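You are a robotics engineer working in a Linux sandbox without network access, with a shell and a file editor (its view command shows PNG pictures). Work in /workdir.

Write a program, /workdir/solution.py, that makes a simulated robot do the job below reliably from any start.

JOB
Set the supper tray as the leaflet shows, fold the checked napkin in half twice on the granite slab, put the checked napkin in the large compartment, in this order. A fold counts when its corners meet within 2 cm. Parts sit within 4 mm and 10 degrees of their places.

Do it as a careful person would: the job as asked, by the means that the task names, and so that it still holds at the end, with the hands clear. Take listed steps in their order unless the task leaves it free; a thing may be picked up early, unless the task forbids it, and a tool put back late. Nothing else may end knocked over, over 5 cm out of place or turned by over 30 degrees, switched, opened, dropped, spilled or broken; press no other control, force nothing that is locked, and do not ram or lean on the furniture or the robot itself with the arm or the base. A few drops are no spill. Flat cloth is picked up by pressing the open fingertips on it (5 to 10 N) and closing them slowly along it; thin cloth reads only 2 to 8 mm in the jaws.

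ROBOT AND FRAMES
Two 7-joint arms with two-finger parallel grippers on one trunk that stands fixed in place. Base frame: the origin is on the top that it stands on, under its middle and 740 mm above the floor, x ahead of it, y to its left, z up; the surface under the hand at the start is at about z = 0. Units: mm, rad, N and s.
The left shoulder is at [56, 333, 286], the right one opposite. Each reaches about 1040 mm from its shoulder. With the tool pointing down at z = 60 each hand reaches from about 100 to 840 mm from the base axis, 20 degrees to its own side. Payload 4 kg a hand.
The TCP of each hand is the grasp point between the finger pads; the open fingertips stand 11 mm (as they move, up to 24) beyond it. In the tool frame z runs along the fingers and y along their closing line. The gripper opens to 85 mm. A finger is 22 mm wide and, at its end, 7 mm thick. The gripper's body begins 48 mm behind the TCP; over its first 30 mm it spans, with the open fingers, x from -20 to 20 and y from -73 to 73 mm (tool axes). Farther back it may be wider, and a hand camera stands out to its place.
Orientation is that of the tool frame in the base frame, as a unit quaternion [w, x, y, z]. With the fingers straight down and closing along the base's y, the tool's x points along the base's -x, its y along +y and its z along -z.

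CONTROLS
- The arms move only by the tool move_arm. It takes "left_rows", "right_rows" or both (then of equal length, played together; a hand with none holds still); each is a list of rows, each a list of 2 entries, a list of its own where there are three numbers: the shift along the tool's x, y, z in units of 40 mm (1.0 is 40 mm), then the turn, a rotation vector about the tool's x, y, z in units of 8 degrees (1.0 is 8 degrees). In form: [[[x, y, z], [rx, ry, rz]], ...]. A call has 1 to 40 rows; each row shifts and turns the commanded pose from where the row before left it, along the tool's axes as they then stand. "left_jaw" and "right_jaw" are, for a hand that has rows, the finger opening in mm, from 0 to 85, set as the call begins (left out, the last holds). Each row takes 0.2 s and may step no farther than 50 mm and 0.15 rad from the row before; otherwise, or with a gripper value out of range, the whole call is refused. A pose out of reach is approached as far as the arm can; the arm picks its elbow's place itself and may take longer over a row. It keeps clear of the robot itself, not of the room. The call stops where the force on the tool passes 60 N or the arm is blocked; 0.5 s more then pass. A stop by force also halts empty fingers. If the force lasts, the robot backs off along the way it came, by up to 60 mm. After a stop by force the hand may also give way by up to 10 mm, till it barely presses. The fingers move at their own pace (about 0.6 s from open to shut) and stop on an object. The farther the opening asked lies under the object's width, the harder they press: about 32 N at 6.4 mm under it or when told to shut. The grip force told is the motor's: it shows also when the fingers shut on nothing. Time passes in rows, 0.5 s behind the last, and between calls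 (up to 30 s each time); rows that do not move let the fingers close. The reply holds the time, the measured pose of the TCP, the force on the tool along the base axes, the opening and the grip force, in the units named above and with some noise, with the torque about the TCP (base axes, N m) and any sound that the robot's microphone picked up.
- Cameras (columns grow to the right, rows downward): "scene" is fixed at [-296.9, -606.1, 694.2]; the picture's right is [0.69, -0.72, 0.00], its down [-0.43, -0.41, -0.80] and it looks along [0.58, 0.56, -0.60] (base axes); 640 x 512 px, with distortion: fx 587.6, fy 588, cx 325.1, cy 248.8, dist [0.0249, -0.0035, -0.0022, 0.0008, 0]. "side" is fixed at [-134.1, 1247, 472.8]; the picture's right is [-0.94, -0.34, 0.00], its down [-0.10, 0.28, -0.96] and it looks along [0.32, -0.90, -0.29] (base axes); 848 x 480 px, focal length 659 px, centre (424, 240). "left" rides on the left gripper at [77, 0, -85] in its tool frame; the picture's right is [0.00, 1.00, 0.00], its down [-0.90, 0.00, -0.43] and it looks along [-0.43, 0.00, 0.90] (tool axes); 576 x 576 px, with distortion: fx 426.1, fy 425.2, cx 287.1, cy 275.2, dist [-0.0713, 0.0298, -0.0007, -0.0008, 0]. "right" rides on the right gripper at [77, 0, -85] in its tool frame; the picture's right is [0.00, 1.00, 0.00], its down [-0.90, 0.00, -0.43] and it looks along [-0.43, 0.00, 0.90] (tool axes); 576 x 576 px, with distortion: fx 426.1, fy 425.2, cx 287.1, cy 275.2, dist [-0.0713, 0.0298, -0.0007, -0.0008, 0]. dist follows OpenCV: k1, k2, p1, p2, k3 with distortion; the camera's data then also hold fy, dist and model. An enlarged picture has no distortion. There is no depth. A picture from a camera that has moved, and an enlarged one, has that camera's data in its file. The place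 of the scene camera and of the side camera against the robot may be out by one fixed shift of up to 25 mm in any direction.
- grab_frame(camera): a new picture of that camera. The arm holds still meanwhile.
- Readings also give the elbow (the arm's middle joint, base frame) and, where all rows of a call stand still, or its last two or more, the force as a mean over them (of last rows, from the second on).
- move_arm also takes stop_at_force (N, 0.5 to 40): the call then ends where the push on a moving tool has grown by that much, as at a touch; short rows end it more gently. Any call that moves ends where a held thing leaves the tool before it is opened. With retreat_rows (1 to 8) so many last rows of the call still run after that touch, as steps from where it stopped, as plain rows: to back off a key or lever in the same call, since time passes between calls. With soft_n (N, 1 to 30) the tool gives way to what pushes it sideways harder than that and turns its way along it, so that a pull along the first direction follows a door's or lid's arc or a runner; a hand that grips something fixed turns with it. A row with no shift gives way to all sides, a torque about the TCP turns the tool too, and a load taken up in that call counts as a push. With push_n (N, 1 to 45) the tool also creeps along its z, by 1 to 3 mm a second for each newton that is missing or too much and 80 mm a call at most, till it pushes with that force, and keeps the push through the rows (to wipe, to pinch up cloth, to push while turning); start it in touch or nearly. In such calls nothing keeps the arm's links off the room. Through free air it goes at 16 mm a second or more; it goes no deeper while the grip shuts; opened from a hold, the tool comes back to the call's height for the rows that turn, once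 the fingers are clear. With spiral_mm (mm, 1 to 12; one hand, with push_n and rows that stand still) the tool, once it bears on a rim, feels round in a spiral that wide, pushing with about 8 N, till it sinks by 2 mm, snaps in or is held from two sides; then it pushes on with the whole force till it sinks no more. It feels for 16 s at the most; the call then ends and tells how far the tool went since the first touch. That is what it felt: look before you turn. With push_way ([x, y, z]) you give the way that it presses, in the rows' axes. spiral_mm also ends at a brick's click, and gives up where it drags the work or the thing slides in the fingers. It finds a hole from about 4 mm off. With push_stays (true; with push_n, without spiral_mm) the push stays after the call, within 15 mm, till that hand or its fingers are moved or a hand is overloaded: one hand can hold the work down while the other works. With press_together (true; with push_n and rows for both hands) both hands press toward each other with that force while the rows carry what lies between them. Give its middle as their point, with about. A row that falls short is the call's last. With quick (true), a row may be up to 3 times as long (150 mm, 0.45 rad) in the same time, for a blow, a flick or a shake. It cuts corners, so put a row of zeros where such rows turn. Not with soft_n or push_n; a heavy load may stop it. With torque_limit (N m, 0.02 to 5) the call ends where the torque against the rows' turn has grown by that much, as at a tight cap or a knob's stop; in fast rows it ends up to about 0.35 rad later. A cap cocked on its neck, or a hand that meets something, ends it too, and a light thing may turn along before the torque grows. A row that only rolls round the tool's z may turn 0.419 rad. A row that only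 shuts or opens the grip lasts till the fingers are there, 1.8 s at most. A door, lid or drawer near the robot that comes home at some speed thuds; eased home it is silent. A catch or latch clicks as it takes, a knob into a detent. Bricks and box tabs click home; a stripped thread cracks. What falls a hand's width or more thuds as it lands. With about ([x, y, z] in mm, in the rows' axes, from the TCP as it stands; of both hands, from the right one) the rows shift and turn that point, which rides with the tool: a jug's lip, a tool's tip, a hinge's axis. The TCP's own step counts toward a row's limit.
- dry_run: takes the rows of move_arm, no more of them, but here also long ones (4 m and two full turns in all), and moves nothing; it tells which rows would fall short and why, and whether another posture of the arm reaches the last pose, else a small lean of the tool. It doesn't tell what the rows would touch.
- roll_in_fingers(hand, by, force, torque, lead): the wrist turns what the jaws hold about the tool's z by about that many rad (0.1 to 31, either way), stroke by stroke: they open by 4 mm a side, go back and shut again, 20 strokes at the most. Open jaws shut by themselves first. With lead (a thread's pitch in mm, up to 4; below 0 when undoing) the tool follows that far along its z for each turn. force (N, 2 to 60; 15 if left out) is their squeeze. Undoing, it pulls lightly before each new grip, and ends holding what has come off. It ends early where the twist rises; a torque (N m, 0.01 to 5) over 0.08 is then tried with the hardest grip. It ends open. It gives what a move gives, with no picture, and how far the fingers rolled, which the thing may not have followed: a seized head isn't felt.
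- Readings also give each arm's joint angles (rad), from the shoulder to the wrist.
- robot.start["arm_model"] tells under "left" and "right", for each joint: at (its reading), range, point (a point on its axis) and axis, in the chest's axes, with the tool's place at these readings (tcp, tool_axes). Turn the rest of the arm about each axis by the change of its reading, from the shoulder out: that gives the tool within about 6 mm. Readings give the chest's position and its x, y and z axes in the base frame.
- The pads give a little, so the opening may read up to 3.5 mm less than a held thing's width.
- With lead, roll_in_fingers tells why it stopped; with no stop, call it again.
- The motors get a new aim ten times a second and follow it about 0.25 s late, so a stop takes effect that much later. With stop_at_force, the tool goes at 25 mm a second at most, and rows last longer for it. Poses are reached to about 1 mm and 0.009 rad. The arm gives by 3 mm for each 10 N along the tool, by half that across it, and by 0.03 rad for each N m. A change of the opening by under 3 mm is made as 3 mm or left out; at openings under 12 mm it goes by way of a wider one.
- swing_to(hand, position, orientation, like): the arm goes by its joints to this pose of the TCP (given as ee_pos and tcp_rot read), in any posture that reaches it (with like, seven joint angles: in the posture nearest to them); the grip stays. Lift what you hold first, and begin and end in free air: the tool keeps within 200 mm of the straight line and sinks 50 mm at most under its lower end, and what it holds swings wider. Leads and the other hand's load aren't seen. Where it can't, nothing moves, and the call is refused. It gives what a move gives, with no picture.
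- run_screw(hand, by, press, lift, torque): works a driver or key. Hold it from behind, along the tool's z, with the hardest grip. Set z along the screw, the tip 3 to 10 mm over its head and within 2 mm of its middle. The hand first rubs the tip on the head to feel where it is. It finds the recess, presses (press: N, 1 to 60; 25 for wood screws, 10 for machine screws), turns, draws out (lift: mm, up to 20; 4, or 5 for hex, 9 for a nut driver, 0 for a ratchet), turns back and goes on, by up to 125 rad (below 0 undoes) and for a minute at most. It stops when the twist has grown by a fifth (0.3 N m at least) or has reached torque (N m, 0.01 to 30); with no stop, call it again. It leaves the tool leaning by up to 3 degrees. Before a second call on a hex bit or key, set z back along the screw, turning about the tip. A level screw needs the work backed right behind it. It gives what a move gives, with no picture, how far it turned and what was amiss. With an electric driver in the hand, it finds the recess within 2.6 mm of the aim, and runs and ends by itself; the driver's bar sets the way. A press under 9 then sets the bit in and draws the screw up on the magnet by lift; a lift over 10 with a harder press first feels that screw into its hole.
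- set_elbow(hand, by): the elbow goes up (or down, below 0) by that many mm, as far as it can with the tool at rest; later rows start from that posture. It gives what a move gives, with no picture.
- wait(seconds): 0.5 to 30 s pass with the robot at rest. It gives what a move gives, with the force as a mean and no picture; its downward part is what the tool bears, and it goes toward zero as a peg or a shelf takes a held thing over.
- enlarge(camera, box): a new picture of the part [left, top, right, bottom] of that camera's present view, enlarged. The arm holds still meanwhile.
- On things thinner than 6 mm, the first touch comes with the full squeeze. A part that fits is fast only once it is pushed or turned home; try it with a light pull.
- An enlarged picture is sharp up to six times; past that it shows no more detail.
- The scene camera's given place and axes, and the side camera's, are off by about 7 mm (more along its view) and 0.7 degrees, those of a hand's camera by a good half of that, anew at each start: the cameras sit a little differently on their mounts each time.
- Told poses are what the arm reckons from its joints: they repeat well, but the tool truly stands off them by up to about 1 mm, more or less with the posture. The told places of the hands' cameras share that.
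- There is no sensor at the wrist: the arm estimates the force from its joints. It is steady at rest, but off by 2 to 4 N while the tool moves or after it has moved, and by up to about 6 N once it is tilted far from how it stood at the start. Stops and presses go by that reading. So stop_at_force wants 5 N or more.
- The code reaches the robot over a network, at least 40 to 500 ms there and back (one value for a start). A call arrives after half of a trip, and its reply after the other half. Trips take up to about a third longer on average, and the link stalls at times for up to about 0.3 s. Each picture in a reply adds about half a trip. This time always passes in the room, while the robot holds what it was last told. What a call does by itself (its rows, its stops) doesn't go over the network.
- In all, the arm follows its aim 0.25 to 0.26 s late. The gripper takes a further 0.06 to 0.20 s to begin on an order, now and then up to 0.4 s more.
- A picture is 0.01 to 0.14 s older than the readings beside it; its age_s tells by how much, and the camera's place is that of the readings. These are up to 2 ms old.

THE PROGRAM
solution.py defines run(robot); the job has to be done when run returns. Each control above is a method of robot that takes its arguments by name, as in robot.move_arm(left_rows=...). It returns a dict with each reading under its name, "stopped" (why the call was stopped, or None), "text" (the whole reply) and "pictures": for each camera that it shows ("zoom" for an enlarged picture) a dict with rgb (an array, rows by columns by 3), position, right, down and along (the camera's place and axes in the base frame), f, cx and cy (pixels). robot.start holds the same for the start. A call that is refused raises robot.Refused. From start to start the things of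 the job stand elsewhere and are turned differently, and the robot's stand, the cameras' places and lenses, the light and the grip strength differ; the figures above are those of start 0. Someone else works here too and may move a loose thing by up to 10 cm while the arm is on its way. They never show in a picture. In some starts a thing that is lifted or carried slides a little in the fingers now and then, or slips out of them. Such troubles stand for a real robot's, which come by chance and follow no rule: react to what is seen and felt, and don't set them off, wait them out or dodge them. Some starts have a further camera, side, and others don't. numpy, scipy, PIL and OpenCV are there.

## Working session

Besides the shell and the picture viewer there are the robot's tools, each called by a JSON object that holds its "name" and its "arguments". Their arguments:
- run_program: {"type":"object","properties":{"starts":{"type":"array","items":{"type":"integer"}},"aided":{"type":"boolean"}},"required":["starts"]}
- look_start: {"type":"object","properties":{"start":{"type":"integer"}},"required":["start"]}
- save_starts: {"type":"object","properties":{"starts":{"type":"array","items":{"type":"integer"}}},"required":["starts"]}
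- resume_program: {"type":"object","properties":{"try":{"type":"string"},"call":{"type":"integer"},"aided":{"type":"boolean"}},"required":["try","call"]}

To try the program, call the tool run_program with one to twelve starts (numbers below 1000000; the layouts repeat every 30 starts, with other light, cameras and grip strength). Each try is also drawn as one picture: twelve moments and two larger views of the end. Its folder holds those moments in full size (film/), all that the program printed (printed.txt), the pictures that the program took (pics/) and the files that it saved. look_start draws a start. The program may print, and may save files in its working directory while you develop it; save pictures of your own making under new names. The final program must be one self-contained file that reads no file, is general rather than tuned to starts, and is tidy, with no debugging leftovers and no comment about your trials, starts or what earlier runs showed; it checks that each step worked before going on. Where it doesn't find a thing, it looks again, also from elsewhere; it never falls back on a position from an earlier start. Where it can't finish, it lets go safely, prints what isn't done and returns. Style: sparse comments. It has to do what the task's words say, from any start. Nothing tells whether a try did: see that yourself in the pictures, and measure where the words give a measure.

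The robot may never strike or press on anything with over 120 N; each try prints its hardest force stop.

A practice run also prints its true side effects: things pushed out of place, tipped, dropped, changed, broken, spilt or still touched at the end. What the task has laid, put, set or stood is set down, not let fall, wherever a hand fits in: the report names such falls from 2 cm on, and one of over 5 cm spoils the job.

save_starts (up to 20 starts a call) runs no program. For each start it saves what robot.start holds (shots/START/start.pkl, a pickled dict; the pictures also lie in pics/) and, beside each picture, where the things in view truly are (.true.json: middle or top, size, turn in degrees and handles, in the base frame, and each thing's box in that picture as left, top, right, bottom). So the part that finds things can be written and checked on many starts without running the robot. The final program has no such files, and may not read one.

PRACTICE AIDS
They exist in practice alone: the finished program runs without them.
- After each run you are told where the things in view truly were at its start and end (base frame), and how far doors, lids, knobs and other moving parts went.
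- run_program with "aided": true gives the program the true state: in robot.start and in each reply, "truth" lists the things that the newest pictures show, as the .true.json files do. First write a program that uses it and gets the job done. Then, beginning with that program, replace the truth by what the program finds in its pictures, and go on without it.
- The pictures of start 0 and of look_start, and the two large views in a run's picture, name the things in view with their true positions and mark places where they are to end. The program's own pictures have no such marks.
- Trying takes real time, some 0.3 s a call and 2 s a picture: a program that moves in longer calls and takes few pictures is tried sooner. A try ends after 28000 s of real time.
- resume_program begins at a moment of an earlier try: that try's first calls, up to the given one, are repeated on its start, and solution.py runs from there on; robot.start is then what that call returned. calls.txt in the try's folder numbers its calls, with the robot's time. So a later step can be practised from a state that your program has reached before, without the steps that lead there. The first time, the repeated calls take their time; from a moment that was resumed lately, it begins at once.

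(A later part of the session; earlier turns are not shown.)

```bash
cd /workdir; cat dev/c_cloth.py; cat dev/h_run.py
```

```text
class Outline:
    """The napkin's outline: four sides, each a curve round a rectangle."""

    def __init__(self, centre, yaw, sides):
        slopes = [np.polyfit(s @ way(yaw + 90 * k + 90), s @ way(yaw + 90 * k), 1)[0] for k, s in enumerate(sides)]
        yaw -= np.degrees(np.average(slopes, weights=[len(s) ** 2 for s in sides]))
        self.sides, self.corners = sides, []
        for k in range(4):
            (a, b), (c, d) = sides[k][[-8, -1]], sides[(k + 1) % 4][[7, 0]]
            ahead, back = unit(unit(b - a) + way(yaw + 90 * k + 90)), unit(unit(d - c) + way(yaw + 90 * k))
            self.corners.append(b + ahead * np.linalg.solve(np.array([ahead[:2], -back[:2]]).T, (d - b)[:2])[0])
        self.corners = np.array(self.corners)
        self.centre, self.yaw = centre, yaw
        self.points = np.concatenate([np.vstack([s, c]) for s, c in zip(sides, self.corners)])
        self.size = np.array([np.median(sides[k] @ way(yaw + 90 * k)) - np.median(sides[k + 2] @ way(yaw + 90 * k))
                              for k in (0, 1)])

    def edge(self, near, inward):
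        """The point of the outline that lies in line with `near` along `inward`."""
        side = self.sides[int(np.round(wrap(heading(-inward) - self.yaw) / 90)) % 4]
        aside = np.abs((side - near) @ np.cross(UP, inward))
        return near + inward * np.mean((side[aside < aside.min() + 9] - near) @ inward)


def see_napkin(view, near, half=270):
    """The outline of the checked cloth near a point, or None."""
    points = grid(near, 0, half)
    rgb, free = view.sample(points, view.colours(0.9)), view.sample(points, view.free) > 0
    red, green, blue = np.moveaxis(rgb + 1, -1, 0)
    checks = ((red - 2 * green + blue) / (red + green + blue) > 0.22) & (red > 1.9 * green) & (red > 40) & free
    checks = cv2.morphologyEx(checks.astype(np.uint8), cv2.MORPH_OPEN, disc(2))
    count, labels = cv2.connectedComponents(cv2.dilate(checks, disc(15)))
    if count < 2:
        return None
    cloth = checks * (labels == 1 + np.argmax(np.bincount(labels[checks > 0])[1:]))
    if cloth.sum() < 1500:
        return None
    middle, size, yaw = cv2.minAreaRect(points[cloth > 0][:, :2].astype(np.float32))
    centre, size = at(middle, near[2]), np.array(size) / 2

    # A colour table learnt inside and outside the red checks tells cloth from ground.
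    hull = cv2.fillConvexPoly(np.zeros_like(checks), cv2.convexHull(cv2.findNonZero(cloth)), 1)
    away = cv2.distanceTransform(1 - hull, cv2.DIST_L2, 3)
    shade = np.log(rgb + 1)
    cells = np.stack([(shade[..., 0] - shade[..., 1]) * 30 + 8, (shade[..., 1] - shade[..., 2]) * 30 + 12,
                      shade[..., 1] * 9 - 15], axis=-1)
    cells = np.ravel_multi_index(tuple(np.moveaxis(cells.astype(int), -1, 0)), (64, 40, 40), mode="clip")
    inside, outside = (ndimage.gaussian_filter(np.bincount(cells[m], minlength=102400).reshape(64, 40, 40)
                                               / max(m.sum(), 1), 1.0).ravel()
                       for m in ((hull > 0) & free, (away > 14) & (away < 45) & free))
    vote = ((inside - outside) / (inside + outside + 2e-6))[cells].astype(np.float32) * free

    sides, seen = [], []
    for k in range(4):
        out, depth, length = yaw + 90 * k, size[k % 2], size[1 - k % 2]
        band = grid(centre + (depth - 10) * way(out), out, (36, max(length - 12, 12)))
        cell = (band - points[0, 0]).astype(np.float32)
        votes = cv2.remap(vote, cell[..., 1], cell[..., 0], cv2.INTER_LINEAR)
        gain = ndimage.gaussian_filter1d(np.cumsum(votes, axis=0), 7, axis=1, mode="nearest")
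        best = ndimage.gaussian_filter1d(np.argmax(gain, axis=0) + 0.5, 4, mode="nearest")
        sides.append((band[0] + best[:, None] * way(out))[::3])
        seen.append(view.sample((sides[-1] + 4 * way(out))[None], view.free).mean())
    outline = Outline(centre, yaw, sides)
    outline.whole = min(seen) > 0.9
    return outline


def see_rim(view, near, inward, reach):
    """The slab's edge within `reach` of a guess, as a point and the way in; None if it doesn't show."""
    band = grid(at(near, SLAB_TOP), heading(-inward), (reach, 180))
    free = view.sample(band, view.free) > 0
    red, yellow = hues(view.sample(band, view.balanced(0.8)) + 1e-3)
    vote = np.clip(np.hypot(red, yellow) / 0.26 - 1, -1, 1) * free
    found = np.argmax(ndimage.uniform_filter1d(np.cumsum(vote, axis=0), 9, axis=1), axis=0) + 0.5
    along = np.arange(len(found)) - 180
    seen = (found > 2) & (found < 2 * reach - 2) & free[np.minimum(found.astype(int) + 4, 2 * reach), along + 180]
    lines = np.array(list(product(np.arange(-0.1, 0.1, 0.005), range(2 * reach))))
    close = (np.abs(lines[:, :1] * along + lines[:, 1:] - found) < 1.5) & seen
    close = close[np.argmax(close.sum(axis=1))]
    if close.sum() < 70:
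        return None
    slope, middle = np.polyfit(along[close], found[close], 1)
    return at(near, 0) + (reach - middle) * inward, way(heading(inward) - np.degrees(slope))


def see_flap(view, outline):
    """Where the checks run slantwise, as on a corner that has flipped back; None if they run square all over."""
    points = grid(outline.centre, outline.yaw, 64)
    along, across = np.gradient(ndimage.gaussian_filter(np.log(view.sample(points, view.colours())[..., 1]), 1.5))
    slope = along + 1j * across
    square, whole = (ndimage.gaussian_filter(np.abs(slope) * share, 11) for share in (np.cos(4 * np.angle(slope)), 1))
    slant = square < -0.05 * whole
    if __name__ == "sol": print('%.2f %d' % ((square / whole).min(), slant.sum()), end=' ')
    return points[slant].mean(axis=0) if slant.sum() > 300 else None


def run(robot):
    table = Table(robot)
    napkin = Napkin(table)
    steps = [("look over the table", table.get_bearings)]
    steps += [(f"set the {part.name}", partial(table.set_part, part)) for part in table.parts]
    steps += [("check the tray", table.check), ("fold the napkin", napkin.first_fold),
              ("fold it again", napkin.second_fold), ("put it in the large compartment", napkin.put_away)]
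    for done, (_, step) in enumerate(steps):
        try:
            step()
        except (Trouble, robot.Refused) as trouble:
            print(f"Stopped: {trouble}. Not done:", ", ".join(name for name, _ in steps[done:]))
            break
    else:
        print("The tray is set and the folded napkin lies in it.")
    for hand in table.hands:
        with suppress(Trouble, robot.Refused):
            hand.let_go()
            hand.park()
```

```bash
cd /workdir; cat dev/a_motion.py
```

```text
from contextlib import suppress
from copy import copy
from functools import lru_cache, partial
from itertools import product

import cv2
import numpy as np
from scipy import ndimage
from scipy.spatial.transform import Rotation

UP = np.array([0.0, 0.0, 1.0])
TOOL_DOWN = np.diag([-1.0, 1.0, -1.0])
STILL = [[0.0, 0.0, 0.0], [0.0, 0.0, 0.0]]
TIP = 24.0  # closed fingertips beyond the TCP
CAMERA = np.array([77.0, 0.0, -85.0])
MOUNT_GIVE = (2.5, 2.5, 7.0, 0.3, 0.3, 0.3)
CAMERA_AXES = Rotation.from_matrix(np.array([[0, 1, 0], [-0.903, 0, -0.43], [-0.43, 0, 0.903]]).T).as_matrix()

# The tray in its own frame: x runs toward the rings, y toward the largest of them.
TRAY = (165.0, 140.0, 18.0)
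TRAY_FLOOR, TRAY_WALL, RING_TOP = 6.0, 6.0, 16.2
RINGS = {"cup": (105.0, 88.0, 36.4), "dish": (105.0, 5.0, 27.0),
         "salt": (86.0, -58.0, 22.5), "pepper": (128.0, -105.0, 22.5)}
WALLS = [(162, 0, 3, 140), (-162, 0, 3, 140), (0, 137, 165, 3), (0, -137, 165, 3),
         (48.5, 0, 2.5, 140), (-58, -76.5, 106, 2.5)]  # middles and half sizes
SPOON_PLACE = (-61.0, -107.0)
COMPARTMENT = (-56.0, 31.0)
SLAB, SLAB_TOP = 193.0, 8.0  # half its side, and its top
NAPKIN, CLOTH = 323.0, 9.5  # its side, and its top on the slab
CLUTTER_TOP = 36.0
LEAFLET = 210  # half its width


class Trouble(Exception):
    """A step that did not work out."""


def unit(v):
    v = np.asarray(v, float)
    return v / max(np.linalg.norm(v), 1e-9)


def norm(v):
    return float(np.linalg.norm(v))


def at(xy, z):
    return np.array([xy[0], xy[1], z], float)


def heading(v):
    return float(np.degrees(np.arctan2(v[1], v[0])))


def way(degrees):
    return np.array([np.cos(np.radians(degrees)), np.sin(np.radians(degrees)), 0.0])


def wrap(degrees):
    return (degrees + 180.0) % 360.0 - 180.0


def turn(axis, degrees):
    return Rotation.from_rotvec(unit(axis) * np.radians(degrees)).as_matrix()


def tool(yaw, pitch=0.0):
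    """Fingers down with the camera facing `yaw`; pitch swings the fingertips that way."""
    return turn(UP, yaw) @ turn([0, -1, 0], pitch) @ TOOL_DOWN


def upright(r):
    """The same turn about the vertical, without its lean."""
    return turn(np.cross(r[:, 2], UP), np.degrees(np.arccos(min(r[2, 2], 1.0)))) @ r


def compose(a, b):
    return a[0] + a[1] @ b[0], a[1] @ b[1]


def inverse(pose):
    return -pose[1].T @ pose[0], pose[1].T


def raised(pose, by):
    return pose[0] + by * UP, pose[1]


def reach_of_tips(gap):
    return float(np.interp(gap, [0, 20, 40, 60, 85], [23.7, 23.9, 21.9, 18.5, 10.6]))


def disc(radius):
    return cv2.getStructuringElement(cv2.MORPH_ELLIPSE, (2 * radius + 1,) * 2)


def hand_boxes(gap):
    """Fingers, linkage, palm, camera and wrist as boxes in the tool frame."""
    tip, half = reach_of_tips(gap), gap / 2
    finger = [((-11, 11), (half, half + 7.5), (tip - 17, tip)),
              ((-12, 12), (half, half + 19), (tip - 42, tip - 17)),
              ((-19, 19), (half * 0.6, 46 + half * 0.64), (-80, tip - 42))]
    mirrored = [(x, (-y[1], -y[0]), z) for x, y, z in finger]
    return finger + mirrored + [((-32, 32), (-42, 42), (-150, -58)), ((45, 112), (-28, 28), (-135, -68)),
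                                ((-46, 46), (-46, 46), (-350, -150)), ((40, 90), (-46, 46), (-190, -140))]


@lru_cache(maxsize=None)
def hand_points(gap):
    points = []
    for box in hand_boxes(gap):
        step = 8 if box[2][1] > -20 else 14 if box[2][1] > -50 else 28
        lines = [np.linspace(a, b, int(np.ceil((b - a) / step)) + 1) for a, b in box]
        points += [p for p in product(*lines) if any(v in ends for v, ends in zip(p, box))]
    return np.array(points)


def between(a, b, count):
    shares = np.arange(1, count + 1)[:, None] / count
    turns = Rotation.from_rotvec(shares * Rotation.from_matrix(a[1].T @ b[1]).as_rotvec()).as_matrix()
    return list(zip(a[0] + shares * (b[0] - a[0]), a[1] @ turns))


def subdivide(pose, poses, step, twist=0.13):
    """The poses with enough others between them to keep each step short."""
    out = []
    for a, b in zip([pose] + poses, poses):
        angle = np.arccos(np.clip((np.sum(a[1] * b[1]) - 1) / 2, -1, 1))
        out += between(a, b, int(max(1, np.ceil(norm(b[0] - a[0]) / step), np.ceil(angle / twist))))
    return out


def rows_through(pose, poses):
    rows = []
    for (p0, r0), (p, r) in zip([pose] + poses, poses):
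        spin = np.degrees(Rotation.from_matrix(r0.T @ r).as_rotvec())
        rows.append([(r0.T @ (p - p0) / 40).tolist(), (spin / 8).tolist()])
    return rows


class Room:
    """What the hands have to keep clear of."""

    def __init__(self):
        self.posts = {"trunk": [((0, 0), 52, 115), ((48, 11), 26, 115), ((48, -11), 26, 115), ((-50, 0), 70, 900)]}
        self.leaflets = []
        self.tray = self.slab = self.clutter = None

    def on_tray(self, xy, z=0.0):
        return at(self.tray, z) + turn(UP, self.tray[2]) @ at(xy, 0)

    def level(self, point):
        return TRAY_FLOOR * np.all(np.abs((point - at(self.tray, 0)) @ turn(UP, self.tray[2]))[:2] < TRAY[:2])

    def over_tray(self, points):
        """The distance to the tray's walls."""
        local = (points - at(self.tray, 0)) @ turn(UP, self.tray[2])
        aside = np.min([np.maximum(np.abs(local[..., 0] - x) - a, np.abs(local[..., 1] - y) - b)
                        for x, y, a, b in WALLS], axis=0)
        return np.maximum(aside, local[..., 2] - TRAY[2])

    def uneven(self, points):
        """Whether a wall or a ring lies under any of the points."""
        flat = points * [1, 1, 0]
        rings = [np.linalg.norm(flat - self.on_tray(ring), axis=1) - ring[2] for ring in RINGS.values()]
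        return np.min([self.over_tray(flat), *rings]) < 3

    def distance(self, points, spare=()):
        x, y, z = points[..., 0], points[..., 1], points[..., 2]
        found = [np.maximum(np.hypot(x - place[0], y - place[1]) - radius, z - top)
                 for name, posts in self.posts.items() if name not in spare for place, radius, top in posts]
        for foot, yaw in self.leaflets:
            back, aside = (points - foot) @ way(yaw), np.abs((points - foot) @ way(yaw + 90))
            found += [np.maximum.reduce([0.44 * z - 0.9 * back, aside - LEAFLET - 6, z - 268]) - 6, 185 - back]
        if self.tray is not None and "tray" not in spare:
            local = np.abs((points - at(self.tray, 0)) @ turn(UP, self.tray[2]))
            found.append(np.maximum.reduce([local[..., 0] - TRAY[0], local[..., 1] - TRAY[1], z - TRAY[2]]))
        if self.clutter is not None and "clutter" not in spare:
            corner, step, away = self.clutter
            cells = np.clip(np.rint((points[..., :2] - corner) / step).astype(int), 0, np.array(away.shape) - 1)
            found.append(np.maximum(away[cells[..., 0], cells[..., 1]], z - CLUTTER_TOP))
        found.append(z + 999 if "table" in spare else z - 11)
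        return np.minimum.reduce(found)

    def clearance(self, poses, gap, spare=(), load=None):
        shape = hand_points(int(np.ceil(gap / 5) * 5))
        shape = shape if load is None else np.vstack([shape, load])
        return min(float(self.distance(shape @ r.T + p, spare).min()) for p, r in poses)


class Chain:
    """Kinematics of one arm, for many postures at once."""

    def __init__(self, start, side):
        model = start["arm_model"][side]
        origin, chest = np.array(start["chest position"]), np.array(start["chest axes"])
        self.rest = np.array(model["at"])
        self.limits = np.array(model["range"])
        self.points = np.array(model["point"]) @ chest + origin
        self.axes = np.array([unit(a) for a in model["axis"]]) @ chest
        self.tcp = np.array(model["tcp"]) @ chest + origin
        self.frame = Rotation.from_matrix((np.array(model["tool_axes"]) @ chest).T).as_matrix()
        self.skews = [np.cross(np.eye(3), a) for a in self.axes]
        self.base, self.shoulder = self.points[:2]

    def forward(self, q):
        r, t = np.tile(np.eye(3), (len(q), 1, 1)), np.zeros((len(q), 3))
        points, axes = np.zeros((2, len(q), 7, 3))
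        for i, k in enumerate(self.skews):
            points[:, i], axes[:, i] = r @ self.points[i] + t, r @ self.axes[i]
            d = (q[:, i] - self.rest[i])[:, None, None]
            r = r @ (np.eye(3) + np.sin(d) * k + (1 - np.cos(d)) * (k @ k))
            t = points[:, i] - r @ self.points[i]
        return r @ self.tcp + t, r @ self.frame, points, axes

    def approach(self, q, pose, rounds):
        """Least joint motion toward a pose, as the arm's own controller goes."""
        for i in range(rounds + 1):
            p, r, points, axes = self.forward(q)
            error = np.hstack([(pose[0] - p) / 300,
                               Rotation.from_matrix(pose[1] @ r.transpose(0, 2, 1)).as_rotvec()])
            if i == rounds:
                return q, np.linalg.norm(error, axis=1) * 300, points
            jac = np.concatenate([np.cross(axes, p[:, None] - points) / 300, axes], axis=2)
            gram = jac.transpose(0, 2, 1) @ jac + 1e-4 * np.eye(6)
            dq = (jac @ np.linalg.solve(gram, error[..., None]))[..., 0]
            q = q + dq / np.maximum(1, np.abs(dq).max(axis=1, keepdims=True) / 0.4)

    def strain(self, q, miss, points):
        """0 for an easy posture; 1 and more is not to be used."""
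        room = np.minimum(q - self.limits[:, 0], self.limits[:, 1] - q)
        room[:, 3] = np.minimum(room[:, 3], (q[:, 3] - 0.25) / 2)
        tight = np.array([0.35, 0.25, 0.35, 0.03, 0.35, 0.08, 0.35])
        easy = np.array([0.9, 0.8, 0.9, 0.14, 0.9, 0.3, 0.8])
        joints = np.clip((easy - room) / (easy - tight), 0, None).max(axis=1)
        elbow = np.clip((520 - points[:, 3, 2]) / 260, 0, None)
        return np.maximum.reduce([joints, elbow, np.clip(miss / 2 - 0.5, 0, None)])

    def stretch(self, pose):
        """A quick guess at the strain, from the wrist's distance to the shoulder."""
        span = norm(pose[0] - 310 * pose[1][:, 2] - self.shoulder)
        return max((330 - span) / 85, (span - 620) / 95, 0)

    def eased(self, pose, least=262):
        """The pose, leant about the fingertips no more than the arm's length asks for."""
        tip, back = pose[0] + TIP * pose[1][:, 2], -pose[1][:, 2]
        home, length = self.shoulder - tip, 310 + TIP
        span = np.clip(norm(length * back - home), least, 702)
        wanted = np.arccos(np.clip((home @ home + length ** 2 - span ** 2) / (2 * length * norm(home)), -1, 1))
        r = turn(np.cross(home, back), np.degrees(wanted - np.arccos(unit(home) @ back))) @ pose[1]
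        return tip - TIP * r[:, 2], r

    def postures(self, pose):
        wrist = pose[0] - 310 * pose[1][:, 2] - self.base
        lean = heading(np.cross(self.axes[1], UP))
        q1 = self.rest[0] + np.radians(wrap(heading(wrist) - lean)) * np.sign(self.axes[0, 2])
        seeds = np.array([[q1 + 0.5 * s * k, 0.6, s, 1.6, 0.0, q6, q7] for s, k in
                          ((0, 0), (0.7, 1), (0.7, -1), (-0.7, 1), (-0.7, -1))
                          for q6 in (0.9, -0.4) for q7 in (-1.5, 1.5)])
        q, miss, points = self.approach(seeds, pose, 22)
        q = np.radians(wrap(np.degrees(q)))
        return q[(self.strain(q, miss, points) < 1) & (q[:, 1] > -0.6)]

    def follow(self, q, poses, spare=0):
        """The worst strain on the way through the poses but the first few, from each posture in q."""
        worst = np.zeros(len(q))
        for i, pose in enumerate(poses):
            before = q
            q, miss, points = self.approach(q, pose, 2)
            if i < min(spare, len(poses) - 1):
                continue
            jump = np.clip(np.abs(q - before).max(axis=1) / 0.35 - 1, 0, None)
            worst = np.maximum.reduce([worst, self.strain(q, miss, points), jump])
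            if worst.min() >= 1:
                break
        return worst

    def plan(self, poses, near):
        """The posture from which the poses are followed best, and its strain."""
        q = self.postures(poses[0])
        if not len(q):
            return None, np.inf
        strain = self.follow(q, subdivide(poses[0], poses, 40))
        rank = strain + 0.02 * np.linalg.norm(q - near, axis=1) + 0.08 * np.abs(q[:, 2]) + 9 * (strain >= 1)
        best = int(np.argmin(rank))
        return q[best], float(strain[best])


class Hand:
    """One arm with its gripper and camera."""

    def __init__(self, robot, readings, room, side):
        self.robot, self.readings, self.room, self.side = robot, readings, room, side
        self.chain = Chain(robot.start, side)
        self.mount, self.wood, self.calibrated = np.zeros(6), None, False
        room.posts[side] = [(self.chain.base, 55, 360)]

    def read(self, name):
        return np.array(self.readings[f"{self.side}_{name}"], float)

    @property
    def pose(self):
        w, x, y, z = self.read("tcp_rot")
        return self.read("ee_pos"), Rotation.from_quat([x, y, z, w]).as_matrix()

    @property
    def joints(self):
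        return self.read("joint angles")

    @property
    def gap(self):
        return float(self.read("finger_gap"))

    def call(self, control, **arguments):
        reply = getattr(self.robot, control)(**arguments)
        self.readings.update(reply)
        return reply

    def rows(self, rows, jaw=None, **options):
        if jaw is not None:
            options[f"{self.side}_jaw"] = float(np.clip(jaw, 0, 85))
        return self.call("move_arm", **{f"{self.side}_rows": rows}, **options)

    def stay(self, count=1, **options):
        return self.rows([STILL] * count, **options)

    def move(self, poses, step=40.0, settle=0, **options):
        """Through the poses in straight lines; returns why it was stopped, or None."""
        poses = subdivide(self.pose, poses, step) + poses[-1:] * settle
        rows = rows_through(self.pose, poses)
        for i in range(0, len(rows), 40):
            reply = self.rows(rows[i:i + 40], **options)
            if reply["stopped"]:
                return reply["stopped"]
            if "out of reach" in reply["text"] and norm(self.pose[0] - poses[:i + 40][-1][0]) > 4:
                return "out of reach"
        return None

    def swing(self, pose, q):
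        x, y, z, w = Rotation.from_matrix(pose[1]).as_quat()
        try:
            return not self.call("swing_to", hand=self.side, position=pose[0].tolist(),
                                 orientation=[w, x, y, z], like=q.tolist())["stopped"]
        except self.robot.Refused:
            return False

    def polar(self, pose):
        """A pose as seen from the arm's base: bearing, radius, height, yaw and lean."""
        p, r = pose
        bearing = heading(p - self.chain.base)
        r = turn(UP, -bearing) @ r
        lean = unit(np.cross(r[:, 2], UP)) * np.degrees(np.arccos(np.clip(-r[2, 2], -1, 1)))
        yaw = heading((turn(lean, -norm(lean)) @ r)[:, 0])
        return np.array([bearing, norm((p - self.chain.base)[:2]), p[2], yaw, lean[0], lean[1]])

    def cartesian(self, polar):
        bearing, radius, z, yaw, *lean = polar
        return (at(self.chain.base + radius * way(bearing), z),
                turn(UP, bearing) @ turn([*lean, 0], norm(lean)) @ tool(yaw + 180))

    def arc(self, a, b):
        count = int(np.abs((b - a) / [8, 80, 80, 20, 12, 12]).max()) + 1
        return [self.cartesian(a + (b - a) * i / count) for i in range(count + 1)]

    def travel(self, poses, jaw=None):
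        """Takes the empty hand to the first pose, in a posture that can follow the others."""
        gap = max(self.gap, jaw or 0)
        here, there = self.polar(self.pose), self.polar(poses[0])
        limit = np.clip(self.chain.plan(poses, self.joints)[1] + 0.15, 0.6, 0.97)
        margin = min(15, self.room.clearance([self.pose, poses[0]], gap) - 2)

        def over(polar, z, radii=None):
            radius, lean = (polar[1], polar[4:]) if radii is None else (np.clip(polar[1], *radii), (0, 0))
            return np.array([polar[0], radius, max(z, polar[2]), polar[3], *lean])

        def free(path):
            return self.room.clearance(subdivide(path[0], path, 30), gap) > margin

        def climbs(polar):
            paths = [self.arc(over(polar, min(polar[2] + 70, 190)), over(polar, 350, radii))
                     for radii in ((340, 480), (250, 480), (0, 600))]
            paths.append([self.cartesian(over(polar, 200))])
            return [path for path in paths if free([self.cartesian(polar)] + path)]

        outs, backs = climbs(here), [path[::-1] + poses[:1] for path in climbs(there)]
        paths = [self.arc(over(here, z), over(there, z)) + poses[:1] for z in (100, 150, 230, 330)]
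        paths += [out + self.arc(self.polar(out[-1]), self.polar(back[0])) + back for out, back in zip(outs[:1], backs)]
        for path in paths:
            steps = subdivide(self.pose, path + poses[1:], 40)
            if free([self.pose] + path) and self.chain.follow(self.joints[None], steps, 3)[0] < limit:
                break
        else:
            plans = [(*self.chain.plan(back + poses[1:], self.joints), back) for back in backs]
            plans = [plan for plan in plans if plan[0] is not None]
            if not outs or not plans:
                raise Trouble("no free way for the arm")
            q, _, path = min(plans, key=lambda plan: max(plan[1], 0.99))
            self.move(outs[0])
            for yaw in (0, 90, -90, None):
                if self.swing(path[0], q):
                    break
                if yaw is None:
                    raise Trouble("the arm can't swing there")
                between = self.cartesian([np.clip((here[0] + there[0]) / 2, -45, 45), 420, 400, yaw, 0, 0])
                self.swing(between, self.chain.plan([between], (q + self.joints) / 2)[0])
        stop = self.move(path, step=45, jaw=jaw)
        if stop:
            raise Trouble(f"the arm was stopped on its way: {stop}")

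    def park(self):
        rest = self.cartesian([105 if self.side == "left" else -105, 400, 350, 0, 0, 0])
        if norm(self.pose[0] - rest[0]) > 30:
            self.travel([rest])

    def back_off(self, jaw, by):
        """Opens the fingers where they are and takes them straight up."""
        self.stay(jaw=jaw)
        self.move([raised(self.pose, by)], step=20)

    def let_go(self):
        """Sets down whatever the fingers still hold."""
        if self.read("grasp_force") > 5:
            self.move([(at(self.pose[0], TIP), self.pose[1])], step=10, stop_at_force=6)
            self.back_off(self.gap + 20, 90)

    def easiest(self, options, gap, spare=(), margin=4.0):
        """Of (cost, poses, ...) options the best one that is free and in reach, or None."""
        best, least = None, np.inf
        for option in sorted(options, key=lambda o: o[0]):
            if option[0] >= least:
                break
            if self.room.clearance(option[1], gap, spare) > margin:
                strain = self.chain.plan(option[1], self.joints)[1]
                if strain < 0.95 and option[0] + max(strain - 0.3, 0) < least:
                    best, least = option, option[0] + max(strain - 0.3, 0)
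        return best

    def reach(self, options, jaw, spare=()):
        """Goes to the beginning of the easiest path, and gives that path."""
        best = self.easiest(options, jaw, ("table", "clutter", *spare))
        if best is None:
            raise Trouble("the arm can't reach there")
        self.travel(best[1], jaw=jaw)
        return best[1]

    def drag(self, point, shift, alongs, spins=(0,), jaw=80, spare=()):
        """Draws and turns a flat thing with two fingertips on its top, in line with one of `alongs`."""
        options = []
        for along, flip, spin in product(alongs, (90, -90), spins):
            path = [(point + share * shift + (reach_of_tips(jaw) + z) * UP, tool(heading(along) + flip + share * spin))
                    for share, z in ((0, 45), (0, 3), (0.33, 0), (0.67, 0), (1, 0), (1, 45))]
            path = [self.chain.eased(pose, 280) for pose in path] if jaw < 20 else path
            options.append((abs(self.polar(path[0])[3] - self.polar(self.pose)[3]) / 900, path))
        path = self.reach(options, jaw, spare)
        self.move(path[1:2], step=20)
        force = float(np.clip(4 + self.read("ft_force")[2], 3, 14))
        self.stay(3, push_n=force)
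        for _ in range(3):
            done = np.argmin([norm((p - self.pose[0])[:2]) + 100 * norm(r - self.pose[1]) for p, r in path[1:4]])
            rest = [(at(p, self.pose[0][2]), r) for p, r in path[2 + done:5]]
            if not self.move(rest, step=8, settle=1, push_n=force):
                break
        self.move([raised(self.pose, 45)], step=25)

    def picture(self):
        return View(self.call("grab_frame", camera=self.side)["pictures"][self.side], self)

    def look_at(self, target, distance, yaws=range(0, 360, 30), leans=(0, 12, 25, 40), raise_by=12.0):
        """A picture with the target above the fingers, from as nearly overhead as can be."""
        aside = np.cross(UP, unit(at(target - self.chain.base, 0)))
        options = []
        for yaw, lean, sign in product(yaws, leans, (-1, 1)):
            if lean or sign > 0:
                tilt = turn(aside, sign * lean)
                r = tilt @ tool(yaw, raise_by - 25.5)
                p = target + distance * tilt[:, 2] - r @ CAMERA
                spin = abs(self.polar((p, r))[3] - self.polar(self.pose)[3])
                options.append((lean / 60 + spin / 900, [(p, r)]))
        best = self.easiest(options, 85, margin=22)
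        if best is None:
            raise Trouble("no place to look from")
        self.travel(best[1], jaw=85)
        return self.picture()
```

```bash
cd /workdir; cat dev/w0.py dev/w1.py dev/w6.py; cat tmp/build6.sh tmp/chk.sh tmp/tr.sh; grep -l "getcwd" dev/*.py
```

```text
def setup2(robot):
    for x in robot.start['truth']: TRUTH[x['name']] = x
    T = Table(robot); T.slab = T.room.slab = np.array(TRUTH['granite slab']['top']); tray = T.slab + [-14, 370, 0]; room = T.room
    room.tray = np.array([tray[0], tray[1], -1.0]); room.leaflets = [(at(tray + [193, 46, 0], 0), -1.0), (at(tray + [193, 820, 0], 0), -1.0)]
    for p in T.parts:
        if NAMES[p.name] in TRUTH: T.note(p, tpose(p.name))
    return T
def spread(): return int(round(max(norm((a - b)[:2]) for a, b in combinations(own(), 2))))
ri = lambda x: np.round(x).astype(int).tolist()
def _note(N, tag, **k):
    if 'checked napkin' not in TRUTH: log('LOC', tag, k); return
    C = own(); v, w = N.inward, N.aside
    if not hasattr(N, 'order'):
        o = sorted(range(4), key=lambda i: C[i] @ v); N.order = sorted(o[:2], key=lambda i: C[i] @ w) + sorted(o[2:], key=lambda i: C[i] @ w)
    K1, K2, K3, K4 = C[N.order] @ np.array([v, w]).T
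    if tag == 'end': k['off'] = ri((at(TRUTH['checked napkin']['centre'], 0) - N.room.on_tray(COMPARTMENT))[:2]); k['ext'] = ri(np.abs((N.outline.corners - N.room.on_tray(COMPARTMENT)) @ turn(UP, N.room.tray[2]))[:, :2].max())
    if tag in ('one', 'two', 'end'): k['size'] = ri(N.outline.size)
    one = spread() > 150
    log('LOC', tag, *(() if tag == 'flat' else (ri(K1 - K3), ri(K2 - K4)) if one else (ri(K1 - K3), ri(K2 - K3), ri(K4 - K3), 'sp', spread())), 't%d' % TRUTH['checked napkin']['top_z'], k or '')
    rec(tag, K=C[N.order], **k)
_expect = Napkin.expect
def _expect2(N, *sides):
    N.count = getattr(N, 'count', 0) + 1
    if N.count > 1: _note(N, ('one', 'two', 'end')[min(N.count, 4) - 2])
    return _expect(N, *sides)
Napkin.expect = _expect2
_survey = Napkin.survey
def _survey2(N):
    _survey(N); _note(N, 'flat', hand=N.hand.side, front=bool(N.in_front))
Napkin.survey = _survey2
_look = Napkin.look
def _look2(N, near, dist=470):
    N.table.use(N.hand); TAG[0] = {380: 'two', 330: 'end'}.get(dist, 'flat' if N.level == CLOTH else 'one'); r = _look(N, near, dist); TAG[0] = ''; return r
Napkin.look = _look2
_carry = Napkin.carry
INCARRY = [False]
def _carry2(N, *a, **k):
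    INCARRY[0] = True
    try: return _carry(N, *a, **k)
    finally: INCARRY[0] = False
Napkin.carry = _carry2
_stay = Hand.stay
def _stay2(H, count=1, **k):
    r = _stay(H, count, **k)
    if INCARRY[0] and k.get('jaw') == 0: log('LOC shut', H.gap)
    return r
Hand.stay = _stay2
_easiest = Hand.easiest
def _e(H, options, gap, spare=(), margin=4.0):
    r = _easiest(H, options, gap, spare, margin)
    if r is None and len(options) < 9:
        for o in options[:1] + options[-1:]: log('LOC dbg', H.side, 'clear', [round(H.room.clearance([p], gap, spare)) for p in o[1]], 'strain', [round(H.chain.plan(o[1][:i + 1], H.joints)[1], 2) for i in range(len(o[1]))], o[1][0][0].round())
    if r and 'tray' in spare: log('LOC facing', round(heading(r[1][-1][0] - r[1][-6][0])))
    return r
Hand.easiest = _e
_use0 = Table.use
def _use1(T, hand):
    v = _use0(T, hand)
    if v and hand.wood is None: hand.wood = wood_colour(v)
    return v
Table.use = _use1

def run(robot):
    T = setup2(robot); N = Napkin(T); log('LOC variant', start_no() % 30)
    try: N.first_fold(); N.second_fold(); N.put_away()
    except Trouble as e: log('LOC trouble', e)

RNG = np.random.default_rng(start_no()); DROP = [None]; DROPPED = set()
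_put0 = Table.put
def _put1(T, move):
    DROP[0] = move.part if move.part.name not in DROPPED and RNG.random() < (0.7 if move.part.name == 'spoon' else 0.35) else None
    DROPPED.add(move.part.name)
    return _put0(T, move)
Table.put = _put1
_rows0 = Hand.rows
def _rows1(H, rows, jaw=None, **o):
    part, DROP[0] = DROP[0], None
    if part is None or len(rows) < 8: return _rows0(H, rows, jaw, **o)
    k = int(RNG.integers(3 if part.name != 'spoon' else len(rows) // 2, len(rows) - 1))
    if part.name == 'cover': k = 3
    r = _rows0(H, rows[:k], jaw, **o)
    if r['stopped']: return r
    _rows0(H, rows[k:k + 2], H.gap + 8); r = _rows0(H, [STILL], 0)
    log('LOC INJECT', part.name, k, len(rows), H.pose[0] - at(H.room.tray, 0), H.gap)
    return dict(r, stopped='injected')
Hand.rows = _rows1
trace(Table, 'loosen', lambda r, p, *a: r or None)
trace(Table, 'notice', lambda r, p, T, v, *a: None if not r or p.pose[1][2, 2] > 0.99 else 'ax %s err %s' % ((100 * p.pose[1][:, 2]).round(), p.body().mean(axis=0) - TRUTH[NAMES[p.name]]['centre']), False)
def run(robot):
    for x in robot.start.get('truth', []): TRUTH[x['name']] = x
    T = Table(robot); N = Napkin(T); T.get_bearings()
    for step in [partial(T.set_part, p) for p in T.parts] + [T.check]:
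        try: step()
        except (Trouble, robot.Refused) as e: log('LOC FAILED', e)
        if T.hands[0].readings['time'] > 620: break
    log('LOC tray done', T.hands[0].readings['time'])
    try: N.first_fold(); N.second_fold(); N.put_away()
    except (Trouble, robot.Refused) as e: log('LOC trouble', e)
#!/bin/bash
cd /workdir; cat dev/[a-h]_*.py dev/xn.py dev/xp.py dev/w0.py $(for f in "$@"; do echo dev/$f.py; done) > solution.py
#!/bin/bash
cd /workdir; for s in "$@"; do ( python tmp/mock.py $s >/dev/null 2>tmp/err_$s.txt; echo "$s $(grep -h -E 'LOC (trouble|facing)' tmp/mk_start$s/log.txt | cut -c5- | sed "s,\[.*t11,,;s,t11,," | tr '\n' ' ') $(tail -1 tmp/err_$s.txt)"; rm -rf tmp/mk_start$s tmp/err_$s.txt ) & while [ $(jobs -r | wc -l) -ge 2 ]; do sleep 0.2; done; done; wait
python /workdir/tmp/tr.py $1 | sed 's/{jut:\([0-9.]*\),true:/\1/g; s/{off://; s/yaw://; s/stopped stopped in row . (right hand):the held thing left th /!/g'
dev/xl.py
dev/xlib.py
dev/xn.py
```

```bash
cd /workdir; cat tmp/v9.py tmp/u2.py tmp/tagm.py; ls runs | tail -14; cat dev/b_view.py
```

```text
from u2 import *
for d in sorted(glob.glob('/workdir/runs/061_*'))+sorted(glob.glob('/workdir/runs/051_*')):
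    n=int(d.split('start')[1]); T=table(n); V,P=views(d); print(n,'FLIP'*(n in(14843,14865,15107) or n%1000 in(33,57)),end=': ')
    for i,x in enumerate(V):
        if x['tag']!='end': continue
        H,v=load(d,i,T,V,P); O=S.see_napkin(v,S.at(x['truth']['checked napkin']['centre'],11.5)); f=S.see_flap(v,O); print('' if f is None else (f-O.centre)[:2].round(),end=' | ')
    print()
from off import *
def views(d):
    V=[]
    with open(d+'/views.pkl','rb') as f:
        while True:
            try: V.append(pickle.load(f))
            except EOFError: break
    return V,[p for p in pics(d) if p.endswith(('left.png','right.png'))]
def load(d,i,T,V,P):
    H=[h for h in T.hands if h.side==V[i]['side']][0]; H.mount,H.wood=V[i]['mount'],V[i]['wood']; p,r=V[i]['pose']
    x,y,z,w=S.Rotation.from_matrix(r).as_quat(); H.readings[H.side+'_ee_pos']=p; H.readings[H.side+'_tcp_rot']=[w,x,y,z]; H.readings[H.side+'_finger_gap']=V[i]['gap']
    return H,view(P[i],H)
if __name__=='__main__':
  for d in sorted(glob.glob('/workdir/runs/05[89]_*')):
    n=int(d.split('start')[1]); T=table(n); V,P=views(d); N=S.Napkin(T); out=[]
    for i in range(3,min(8,len(V))):
        if V[i]['tag']!='flat': break
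        N.hand,N.view=load(d,i,T,V,P); t=V[i]['truth']['checked napkin']; N.outline=S.see_napkin(N.view,S.at(t['centre'],9.5))
        if i==3:
            front=T.slab[1]<-550; N.inward=S.way(V[i]['tray'][2]+(0 if front else 90)); N.rim=N.centre-193*N.inward; N.aside=S.way(89 if front else -1); true=S.way(-1 if front else 89); rim=S.at(T.slab,0)-193*true
        N.see_rim(32 if i==3 else 6); C=np.array(t['own_corners']); c,o=N.corner(-N.inward,-N.aside),N.corner(-N.inward,N.aside)
        tc,to=(min(C,key=lambda k:S.norm((k-x)[:2])) for x in (c,o))
        out.append('rim %.1f %.1f° c %s %s j %.0f/%.0f'%((N.rim-rim)@true,S.heading(N.inward)-S.heading(true),(c-tc)[:2].round().astype(int),(o-to)[:2].round().astype(int),(rim-tc)@true,(rim-to)@true))
    print(n,n%30,' | '.join(out))
import sys,glob,pickle,cv2,numpy as np; sys.path.insert(0,'/workdir/tmp'); from mont import mont
run,cols,size=sys.argv[1],int(sys.argv[2]),int(sys.argv[3]); tags=sys.argv[4].split(','); only=sys.argv[5:]; ims=[];lb=[]
for d in sorted(glob.glob('/workdir/runs/%s_*'%run),key=lambda d:int(d.split('start')[1])):
    if only and not any(d.endswith(o) for o in only): continue
    V=[]
    with open(d+'/views.pkl','rb') as f:
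        while True:
            try: V.append(pickle.load(f))
            except EOFError: break
    P=[p for p in sorted(glob.glob(d+'/pics/*.png'),key=lambda p:int(p.split('/')[-1].split('_')[0])) if '/000_' not in p]; Hd=[p for p in P if p.endswith(('left.png','right.png'))]; Z=[p for p in P if p.endswith('zoom.png')]
    for t in tags:
        fs=[Z[int(t[1:])]] if t[0]=='#' and int(t[1:])<len(Z) else Z if t=='zoom' else [p for p,v in zip(Hd,V) if v['tag']==t]
        for p in fs:
            im=cv2.imread(p); h,w=im.shape[:2]; im=im[:,(w-h)//2:(w+h)//2] if w>h else im[:440,68:508] if t not in('shut','held','lift','c-shut') else im
            ims.append(cv2.resize(im,(size,size),interpolation=cv2.INTER_AREA)); lb.append(d.split('start')[1]+' '+t)
mont(ims,'/workdir/tmp/m1.png',cols,1,lb)
060_start14705
060_start14738
061_start14769
061_start14802
061_start14843
061_start14865
061_start14890
061_start14930
061_start14947
061_start14984
061_start15022
061_start15048
061_start15086
061_start15107


class View:
    """A picture from a hand's camera, with the camera's place and lens."""

    def __init__(self, picture, hand):
        self.hand = hand
        self.rgb = np.ascontiguousarray(picture["rgb"], np.uint8)
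        axes = np.array([picture["right"], picture["down"], picture["along"]], float)
        self.told = np.array(picture["position"], float), Rotation.from_matrix(axes.T).as_matrix()
        self.focal = np.array([picture["f"], picture.get("fy", picture["f"])], float)
        self.centre = np.array([picture["cx"], picture["cy"]], float) - 0.5
        self.dist = np.array(picture.get("dist", np.zeros(5)), float)
        self.seat(hand.mount)
        self.free = np.ones(self.rgb.shape[:2], np.uint8)
        for box in hand_boxes(hand.gap)[:7]:
            corners = (np.array(list(product(*box))) - CAMERA) @ CAMERA_AXES
            self.hide(corners @ self.told[1].T + self.told[0], 9)
        self.free = cv2.erode(self.free, disc(1), borderValue=0)

    def hide(self, points, margin=4):
        """Leaves out what a convex body covers."""
        if ((points - self.position) @ self.axes[:, 2]).min() > 5:
            hull = cv2.convexHull(self.project(points).astype(np.int32))
            cv2.fillConvexPoly(self.free, hull, 0)
            cv2.polylines(self.free, [hull], True, 0, 2 * margin)

    def seat(self, mount):
        """Corrects the told place by a shift and a turn (degrees) in the camera's axes."""
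        self.position = self.told[0] + self.told[1] @ mount[:3]
        self.axes = self.told[1] @ Rotation.from_rotvec(np.radians(mount[3:])).as_matrix()

    def project(self, points):
        local = (np.asarray(points, float) - self.position) @ self.axes
        xy = local[..., :2] / np.maximum(local[..., 2:], 1.0)
        x, y = xy[..., 0], xy[..., 1]
        r2 = np.minimum(x * x + y * y, 1.6)
        k1, k2, p1, p2, k3 = self.dist
        radial = 1 + r2 * (k1 + r2 * (k2 + r2 * k3))
        bent = np.stack([x * radial + 2 * p1 * x * y + p2 * (r2 + 2 * x * x),
                         y * radial + 2 * p2 * x * y + p1 * (r2 + 2 * y * y)], axis=-1)
        return np.clip(bent * self.focal + self.centre, -9999, 9999)

    def rays(self, pixels):
        flat = ((np.asarray(pixels, float) - self.centre) / self.focal).reshape(-1, 1, 2)
        xy = cv2.undistortPoints(flat, np.eye(3), self.dist).reshape(np.shape(pixels))
        return np.concatenate([xy, np.ones_like(xy[..., :1])], axis=-1) @ self.axes.T

    def locate(self, pixels, z):
        """Where the pixels' rays meet the level z."""
        rays = self.rays(pixels)
        return self.position + rays * ((z - self.position[2]) / np.minimum(rays[..., 2:], -1e-3))

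    def sample(self, points, image=None):
        image = self.rgb if image is None else image
        pixels = self.project(points).astype(np.float32)
        return cv2.remap(image, pixels[..., 0], pixels[..., 1], cv2.INTER_LINEAR)

    def colours(self, blur=0.6):
        return cv2.GaussianBlur(self.rgb.astype(np.float32), (0, 0), blur) + 1

    def balanced(self, blur=0.6):
        """The colours as shares of the table's."""
        return self.colours(blur) / self.hand.wood

    def across(self, points, normals, axis=UP):
        """The pixels of edges that lie square to `axis`, and their normals in the picture."""
        pixels = self.project(points)
        tangents = self.project(points + np.cross(axis, normals)) - pixels
        across = tangents[:, ::-1] * [1, -1] / np.maximum(np.linalg.norm(tangents, axis=1), 1e-6)[:, None]
        return pixels, across * np.sign(np.sum((self.project(points + normals) - pixels) * across, axis=1))[:, None]


def hues(rgb):
    """Red against green and green against blue."""
    return np.log(rgb[..., 0] / rgb[..., 1]), np.log(rgb[..., 1] / rgb[..., 2])


def wood_colour(views):
    """The commonest warm colour, which is the table's."""
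    rgb = np.vstack([view.colours(1.5)[view.free > 0][::7] for view in views])
    a, b = hues(rgb)
    near = (a > 0.1) & (a < 0.6) & (b > 0.33) & (b < 1.0) & (rgb[:, 1] > 0.5 * np.percentile(rgb[:, 1], 80))
    for _ in range(4):
        near = (np.hypot(a - np.median(a[near]), b - np.median(b[near])) < 0.12) & (rgb[:, 1] > 45)
    return np.median(rgb[near], axis=0)


def grid(centre, yaw, half, step=1.0):
    """Points on the level of `centre`; rows run along `yaw`, columns across it."""
    a, b = (np.arange(-h, h + step / 2, step) for h in np.broadcast_to(half, 2))
    return centre + a[:, None, None] * way(yaw) + b[None, :, None] * way(yaw + 90)


def find_edges(view, image, pixels, across, reach):
    """Where `image` falls most steeply along each normal, and how steeply (0 where it is hidden)."""
    steps = np.arange(-reach - 2, reach + 2.1, 0.5)
    line = (pixels[:, None] + steps[:, None] * across[:, None]).astype(np.float32)
    seen, profile = (cv2.remap(i, line[..., 0], line[..., 1], cv2.INTER_LINEAR) for i in (view.free, image))
    fall = -2 * ndimage.gaussian_filter1d(profile, 1.5, order=1, axis=1, mode="nearest")
    best = np.argmax((fall * (1 - 0.4 * (steps / (reach + 1)) ** 2))[:, 3:-3], axis=1) + 3
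    rows = np.arange(len(best))
    a, b, c = (fall[rows, best + k] for k in (-1, 0, 1))
    offset = steps[best] + 0.5 * np.clip(0.5 * (a - c) / np.minimum(a - 2 * b + c, -1e-6), -1, 1)
    return pixels + offset[:, None] * across, b * seen[rows, best] * seen[:, len(steps) // 2]


def tray_edges():
    """Top edges of the rim and the rings, their normals from light to dark, and from where they show:
    1 from the light side, -1 from the dark side, 0 from both."""
    edges = []
    for sign, t, (inset, side) in product((1, -1), np.linspace(-0.94, 0.94, 36), ((0, -1), (TRAY_WALL, 0))):
        edges.append([sign * (TRAY[0] - inset), t * TRAY[1], TRAY[2], -sign, 0, 0, side])
        edges.append([t * TRAY[0], sign * (TRAY[1] - inset), TRAY[2], 0, -sign, 0, side])
    for (x, y, radius), angle in product(RINGS.values(), range(0, 360, 10)):
        edges.append([*(at((x, y), RING_TOP) + radius * way(angle)), *way(angle), 1])
        edges.append([*(at((x, y), RING_TOP) + (radius - 4.3) * way(angle)), *-way(angle), 1])
    edges = np.array(edges)
    return edges[:, :3], edges[:, 3:6], edges[:, 6]


def fit_tray(views, place, mount, give, reaches=(14, 9, 6, 4, 3, 2)):
    """The tray's (x, y, yaw), the camera's seat on its mount, and the share of edges met.
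    give: how far the first three or all nine of these figures may be off."""
    points, normals, side = tray_edges()
    first, give, images = np.concatenate([place, mount]), np.array(give, float), []
    for view in views:
        rgb = view.colours()
        images.append((rgb[..., 1] - 0.8 * rgb[..., 2]) * 2 / np.percentile(rgb[view.free > 0, 1], 70))

    def figures(x):
        return first + np.pad(x * give, (0, 9 - len(x)))

    def placed(x):
        for view in views:
            view.seat(figures(x)[3:])
        return points @ turn(UP, figures(x)[2]).T + at(figures(x), 0)

    def misses(x):
        world = placed(x)
        return np.concatenate([np.sum((view.project(world[use]) - pixels) * across, axis=1)
                               for view, (use, pixels, across) in zip(views, found)])

    x = np.zeros(len(give))
    for reach in reaches:
        world, darkward, found, expected = placed(x), normals @ turn(UP, place[2]).T, [], 0
        for view, image in zip(views, images):
            pixels, across = view.across(world, darkward)
            pixels, steep = find_edges(view, image, pixels, across, reach)
            bare = (np.sum((world - view.position) * darkward, axis=1) * side >= 0) & (steep != 0)
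            use = bare & (steep > 0.035)
            expected += bare.sum()
            found.append((use, pixels[use], across[use]))
        # The rim's two edges are easily confused, so the rings lead while the fit is coarse.
        trust = np.concatenate([np.where(side[use] > 0, 0.15, 0.15 if reach < 5 else 0.01) for use, _, _ in found])
        for _ in range(4):
            miss = misses(x)
            jac = np.array([misses(x + d) - miss for d in 0.01 * np.eye(len(x))]) * 100
            weight = trust / (1 + (3 * miss / reach) ** 2)
            x = x - np.linalg.solve(jac * weight @ jac.T + np.eye(len(x)), jac @ (weight * miss) + x)
    return figures(x)[:3], figures(x)[3:], float(np.sum(np.abs(misses(x)) < 1.3) / max(expected, 40))


def mosaic(views, points):
    """The table seen from above, each spot from the nearest view; NaN where none shows it."""
    nearest, plan = np.full(points.shape[:2], np.inf), np.full(points.shape, np.nan, np.float32)
    for view in views:
        distance = np.where(view.sample(points, view.free) > 0, np.linalg.norm(points - view.position, axis=-1), np.inf)
        plan[distance < nearest] = view.sample(points, view.balanced(1.0))[distance < nearest]
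        nearest = np.minimum(nearest, distance)
    return plan


def peaks(score, count, apart):
    """Indices of the highest local maxima."""
    tops = np.argwhere((score >= ndimage.maximum_filter(score, apart)) & (score > 0))
    return [tuple(i) for i in tops[np.argsort(-score[tuple(tops.T)])[:count]]]


def spot_tray(views):
    """Guesses (x, y, yaw) at the tray, the best first: a dark oblong with four light rings."""
    points = grid(at((400, 0), TRAY[2]), 0, (519, 1200), 3)
    light = np.log(np.clip(np.nan_to_num(mosaic(views, points)[..., 1], nan=0.7), 0.25, 1.0))
    found = []
    for yaw in range(0, 360, 4):
        local = grid(np.zeros(3), -yaw, 237, 3)
        beyond = np.max(np.abs(local[..., :2]) - TRAY[:2], axis=-1)
        rings = np.min([np.abs(np.hypot(local[..., 0] - x, local[..., 1] - y) - r + 2) for x, y, r in RINGS.values()], 0)
        pairs = (np.abs(beyond - 10) < 8, np.abs(beyond + 10) < 8), (rings < 4, (np.abs(rings - 10) < 4) & (beyond < 0))
        rim, ring = (cv2.filter2D(light, -1, a / a.sum() - b / b.sum()) for a, b in pairs)
        score = np.minimum(rim, 3 * ring) + ring
        found += [(score[i], np.array([*points[i][:2], wrap(yaw)])) for i in peaks(score, 2, 40)]
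    return [place for _, place in sorted(found, key=lambda f: -f[0])[:6]]


def spot_leaflets(views, tray, known=()):
    """The feet of the leaflets that stand behind the tray: the middle and the way they face from."""
    found = [(0.46, *leaflet) for leaflet in known]
    for yaw in tray[2] + np.arange(-8, 9, 2):
        points = grid(at(tray, 4) + 240 * way(yaw), yaw, (90, 1100), 2)
        rgb = np.nan_to_num(mosaic(views, points), nan=1.0)
        a, b = hues(rgb)
        paper = ndimage.minimum_filter(np.clip(-b / 0.25, 0, 1) * (a < -0.05) * (rgb[..., 1] > 0.4), (1, 7))
        bare = np.hypot(a, b) < 0.2
        foot = np.roll(ndimage.uniform_filter(paper, (3, 7)), -2, axis=0) * ndimage.maximum_filter(
            np.roll(bare, 3, axis=0), (5, 1))
        score = ndimage.uniform_filter(foot, (1, LEAFLET + 1), mode="constant")
        score[:5] = score[-3:] = 0
        score *= np.abs(ndimage.uniform_filter(np.roll(1.0 * bare, 2, axis=0), (3, LEAFLET + 1))) ** 0.3
        found += [(score[i], at(points[i], 0), yaw) for i in peaks(score, 2, (200, LEAFLET))]
    leaflets = []
    for score, foot, yaw in sorted(found, key=lambda f: -f[0]):
        if score > 0.45 and all(norm(foot - other[0]) > 2 * LEAFLET for other in leaflets):
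            leaflets.append((foot, yaw))
    return leaflets


def spot_napkin(views):
    points = grid(at((400, 0), SLAB_TOP), 0, (400, 1200), 4)
    a, b = hues(np.nan_to_num(mosaic(views, points), nan=1.0))
    red, white = (ndimage.gaussian_filter(1.0 * m, 4) for m in (a > 0.5, (b < -0.15) & (a < 0.1)))
    score = ndimage.gaussian_filter(np.minimum(np.minimum(red, white), 0.2), 24)
    return points[peaks(score, 1, 3)[0]] if score.max() > 0.06 else None


def spot_clutter(views, room):
    """A map of the distance to other things that lie about, such as a board with food."""
    points = grid(at((400, 0), 12), 0, (400, 1200), 4)
    rgb = np.nan_to_num(mosaic(views, points), nan=1.0)
    odd = np.uint8((np.hypot(*hues(rgb)) > 0.17) & (np.minimum(rgb[..., 1], rgb[..., 2]) < 0.8))
    odd *= (room.distance(points, ("table", "clutter")) > 30) & (np.linalg.norm(points - room.slab, axis=-1) > 290)
    odd = cv2.morphologyEx(cv2.morphologyEx(cv2.medianBlur(odd, 3), cv2.MORPH_CLOSE, disc(5)), cv2.MORPH_OPEN, disc(11))
    return points[0, 0, :2], 4, 4 * cv2.distanceTransform(1 - odd, cv2.DIST_L2, 3)
```

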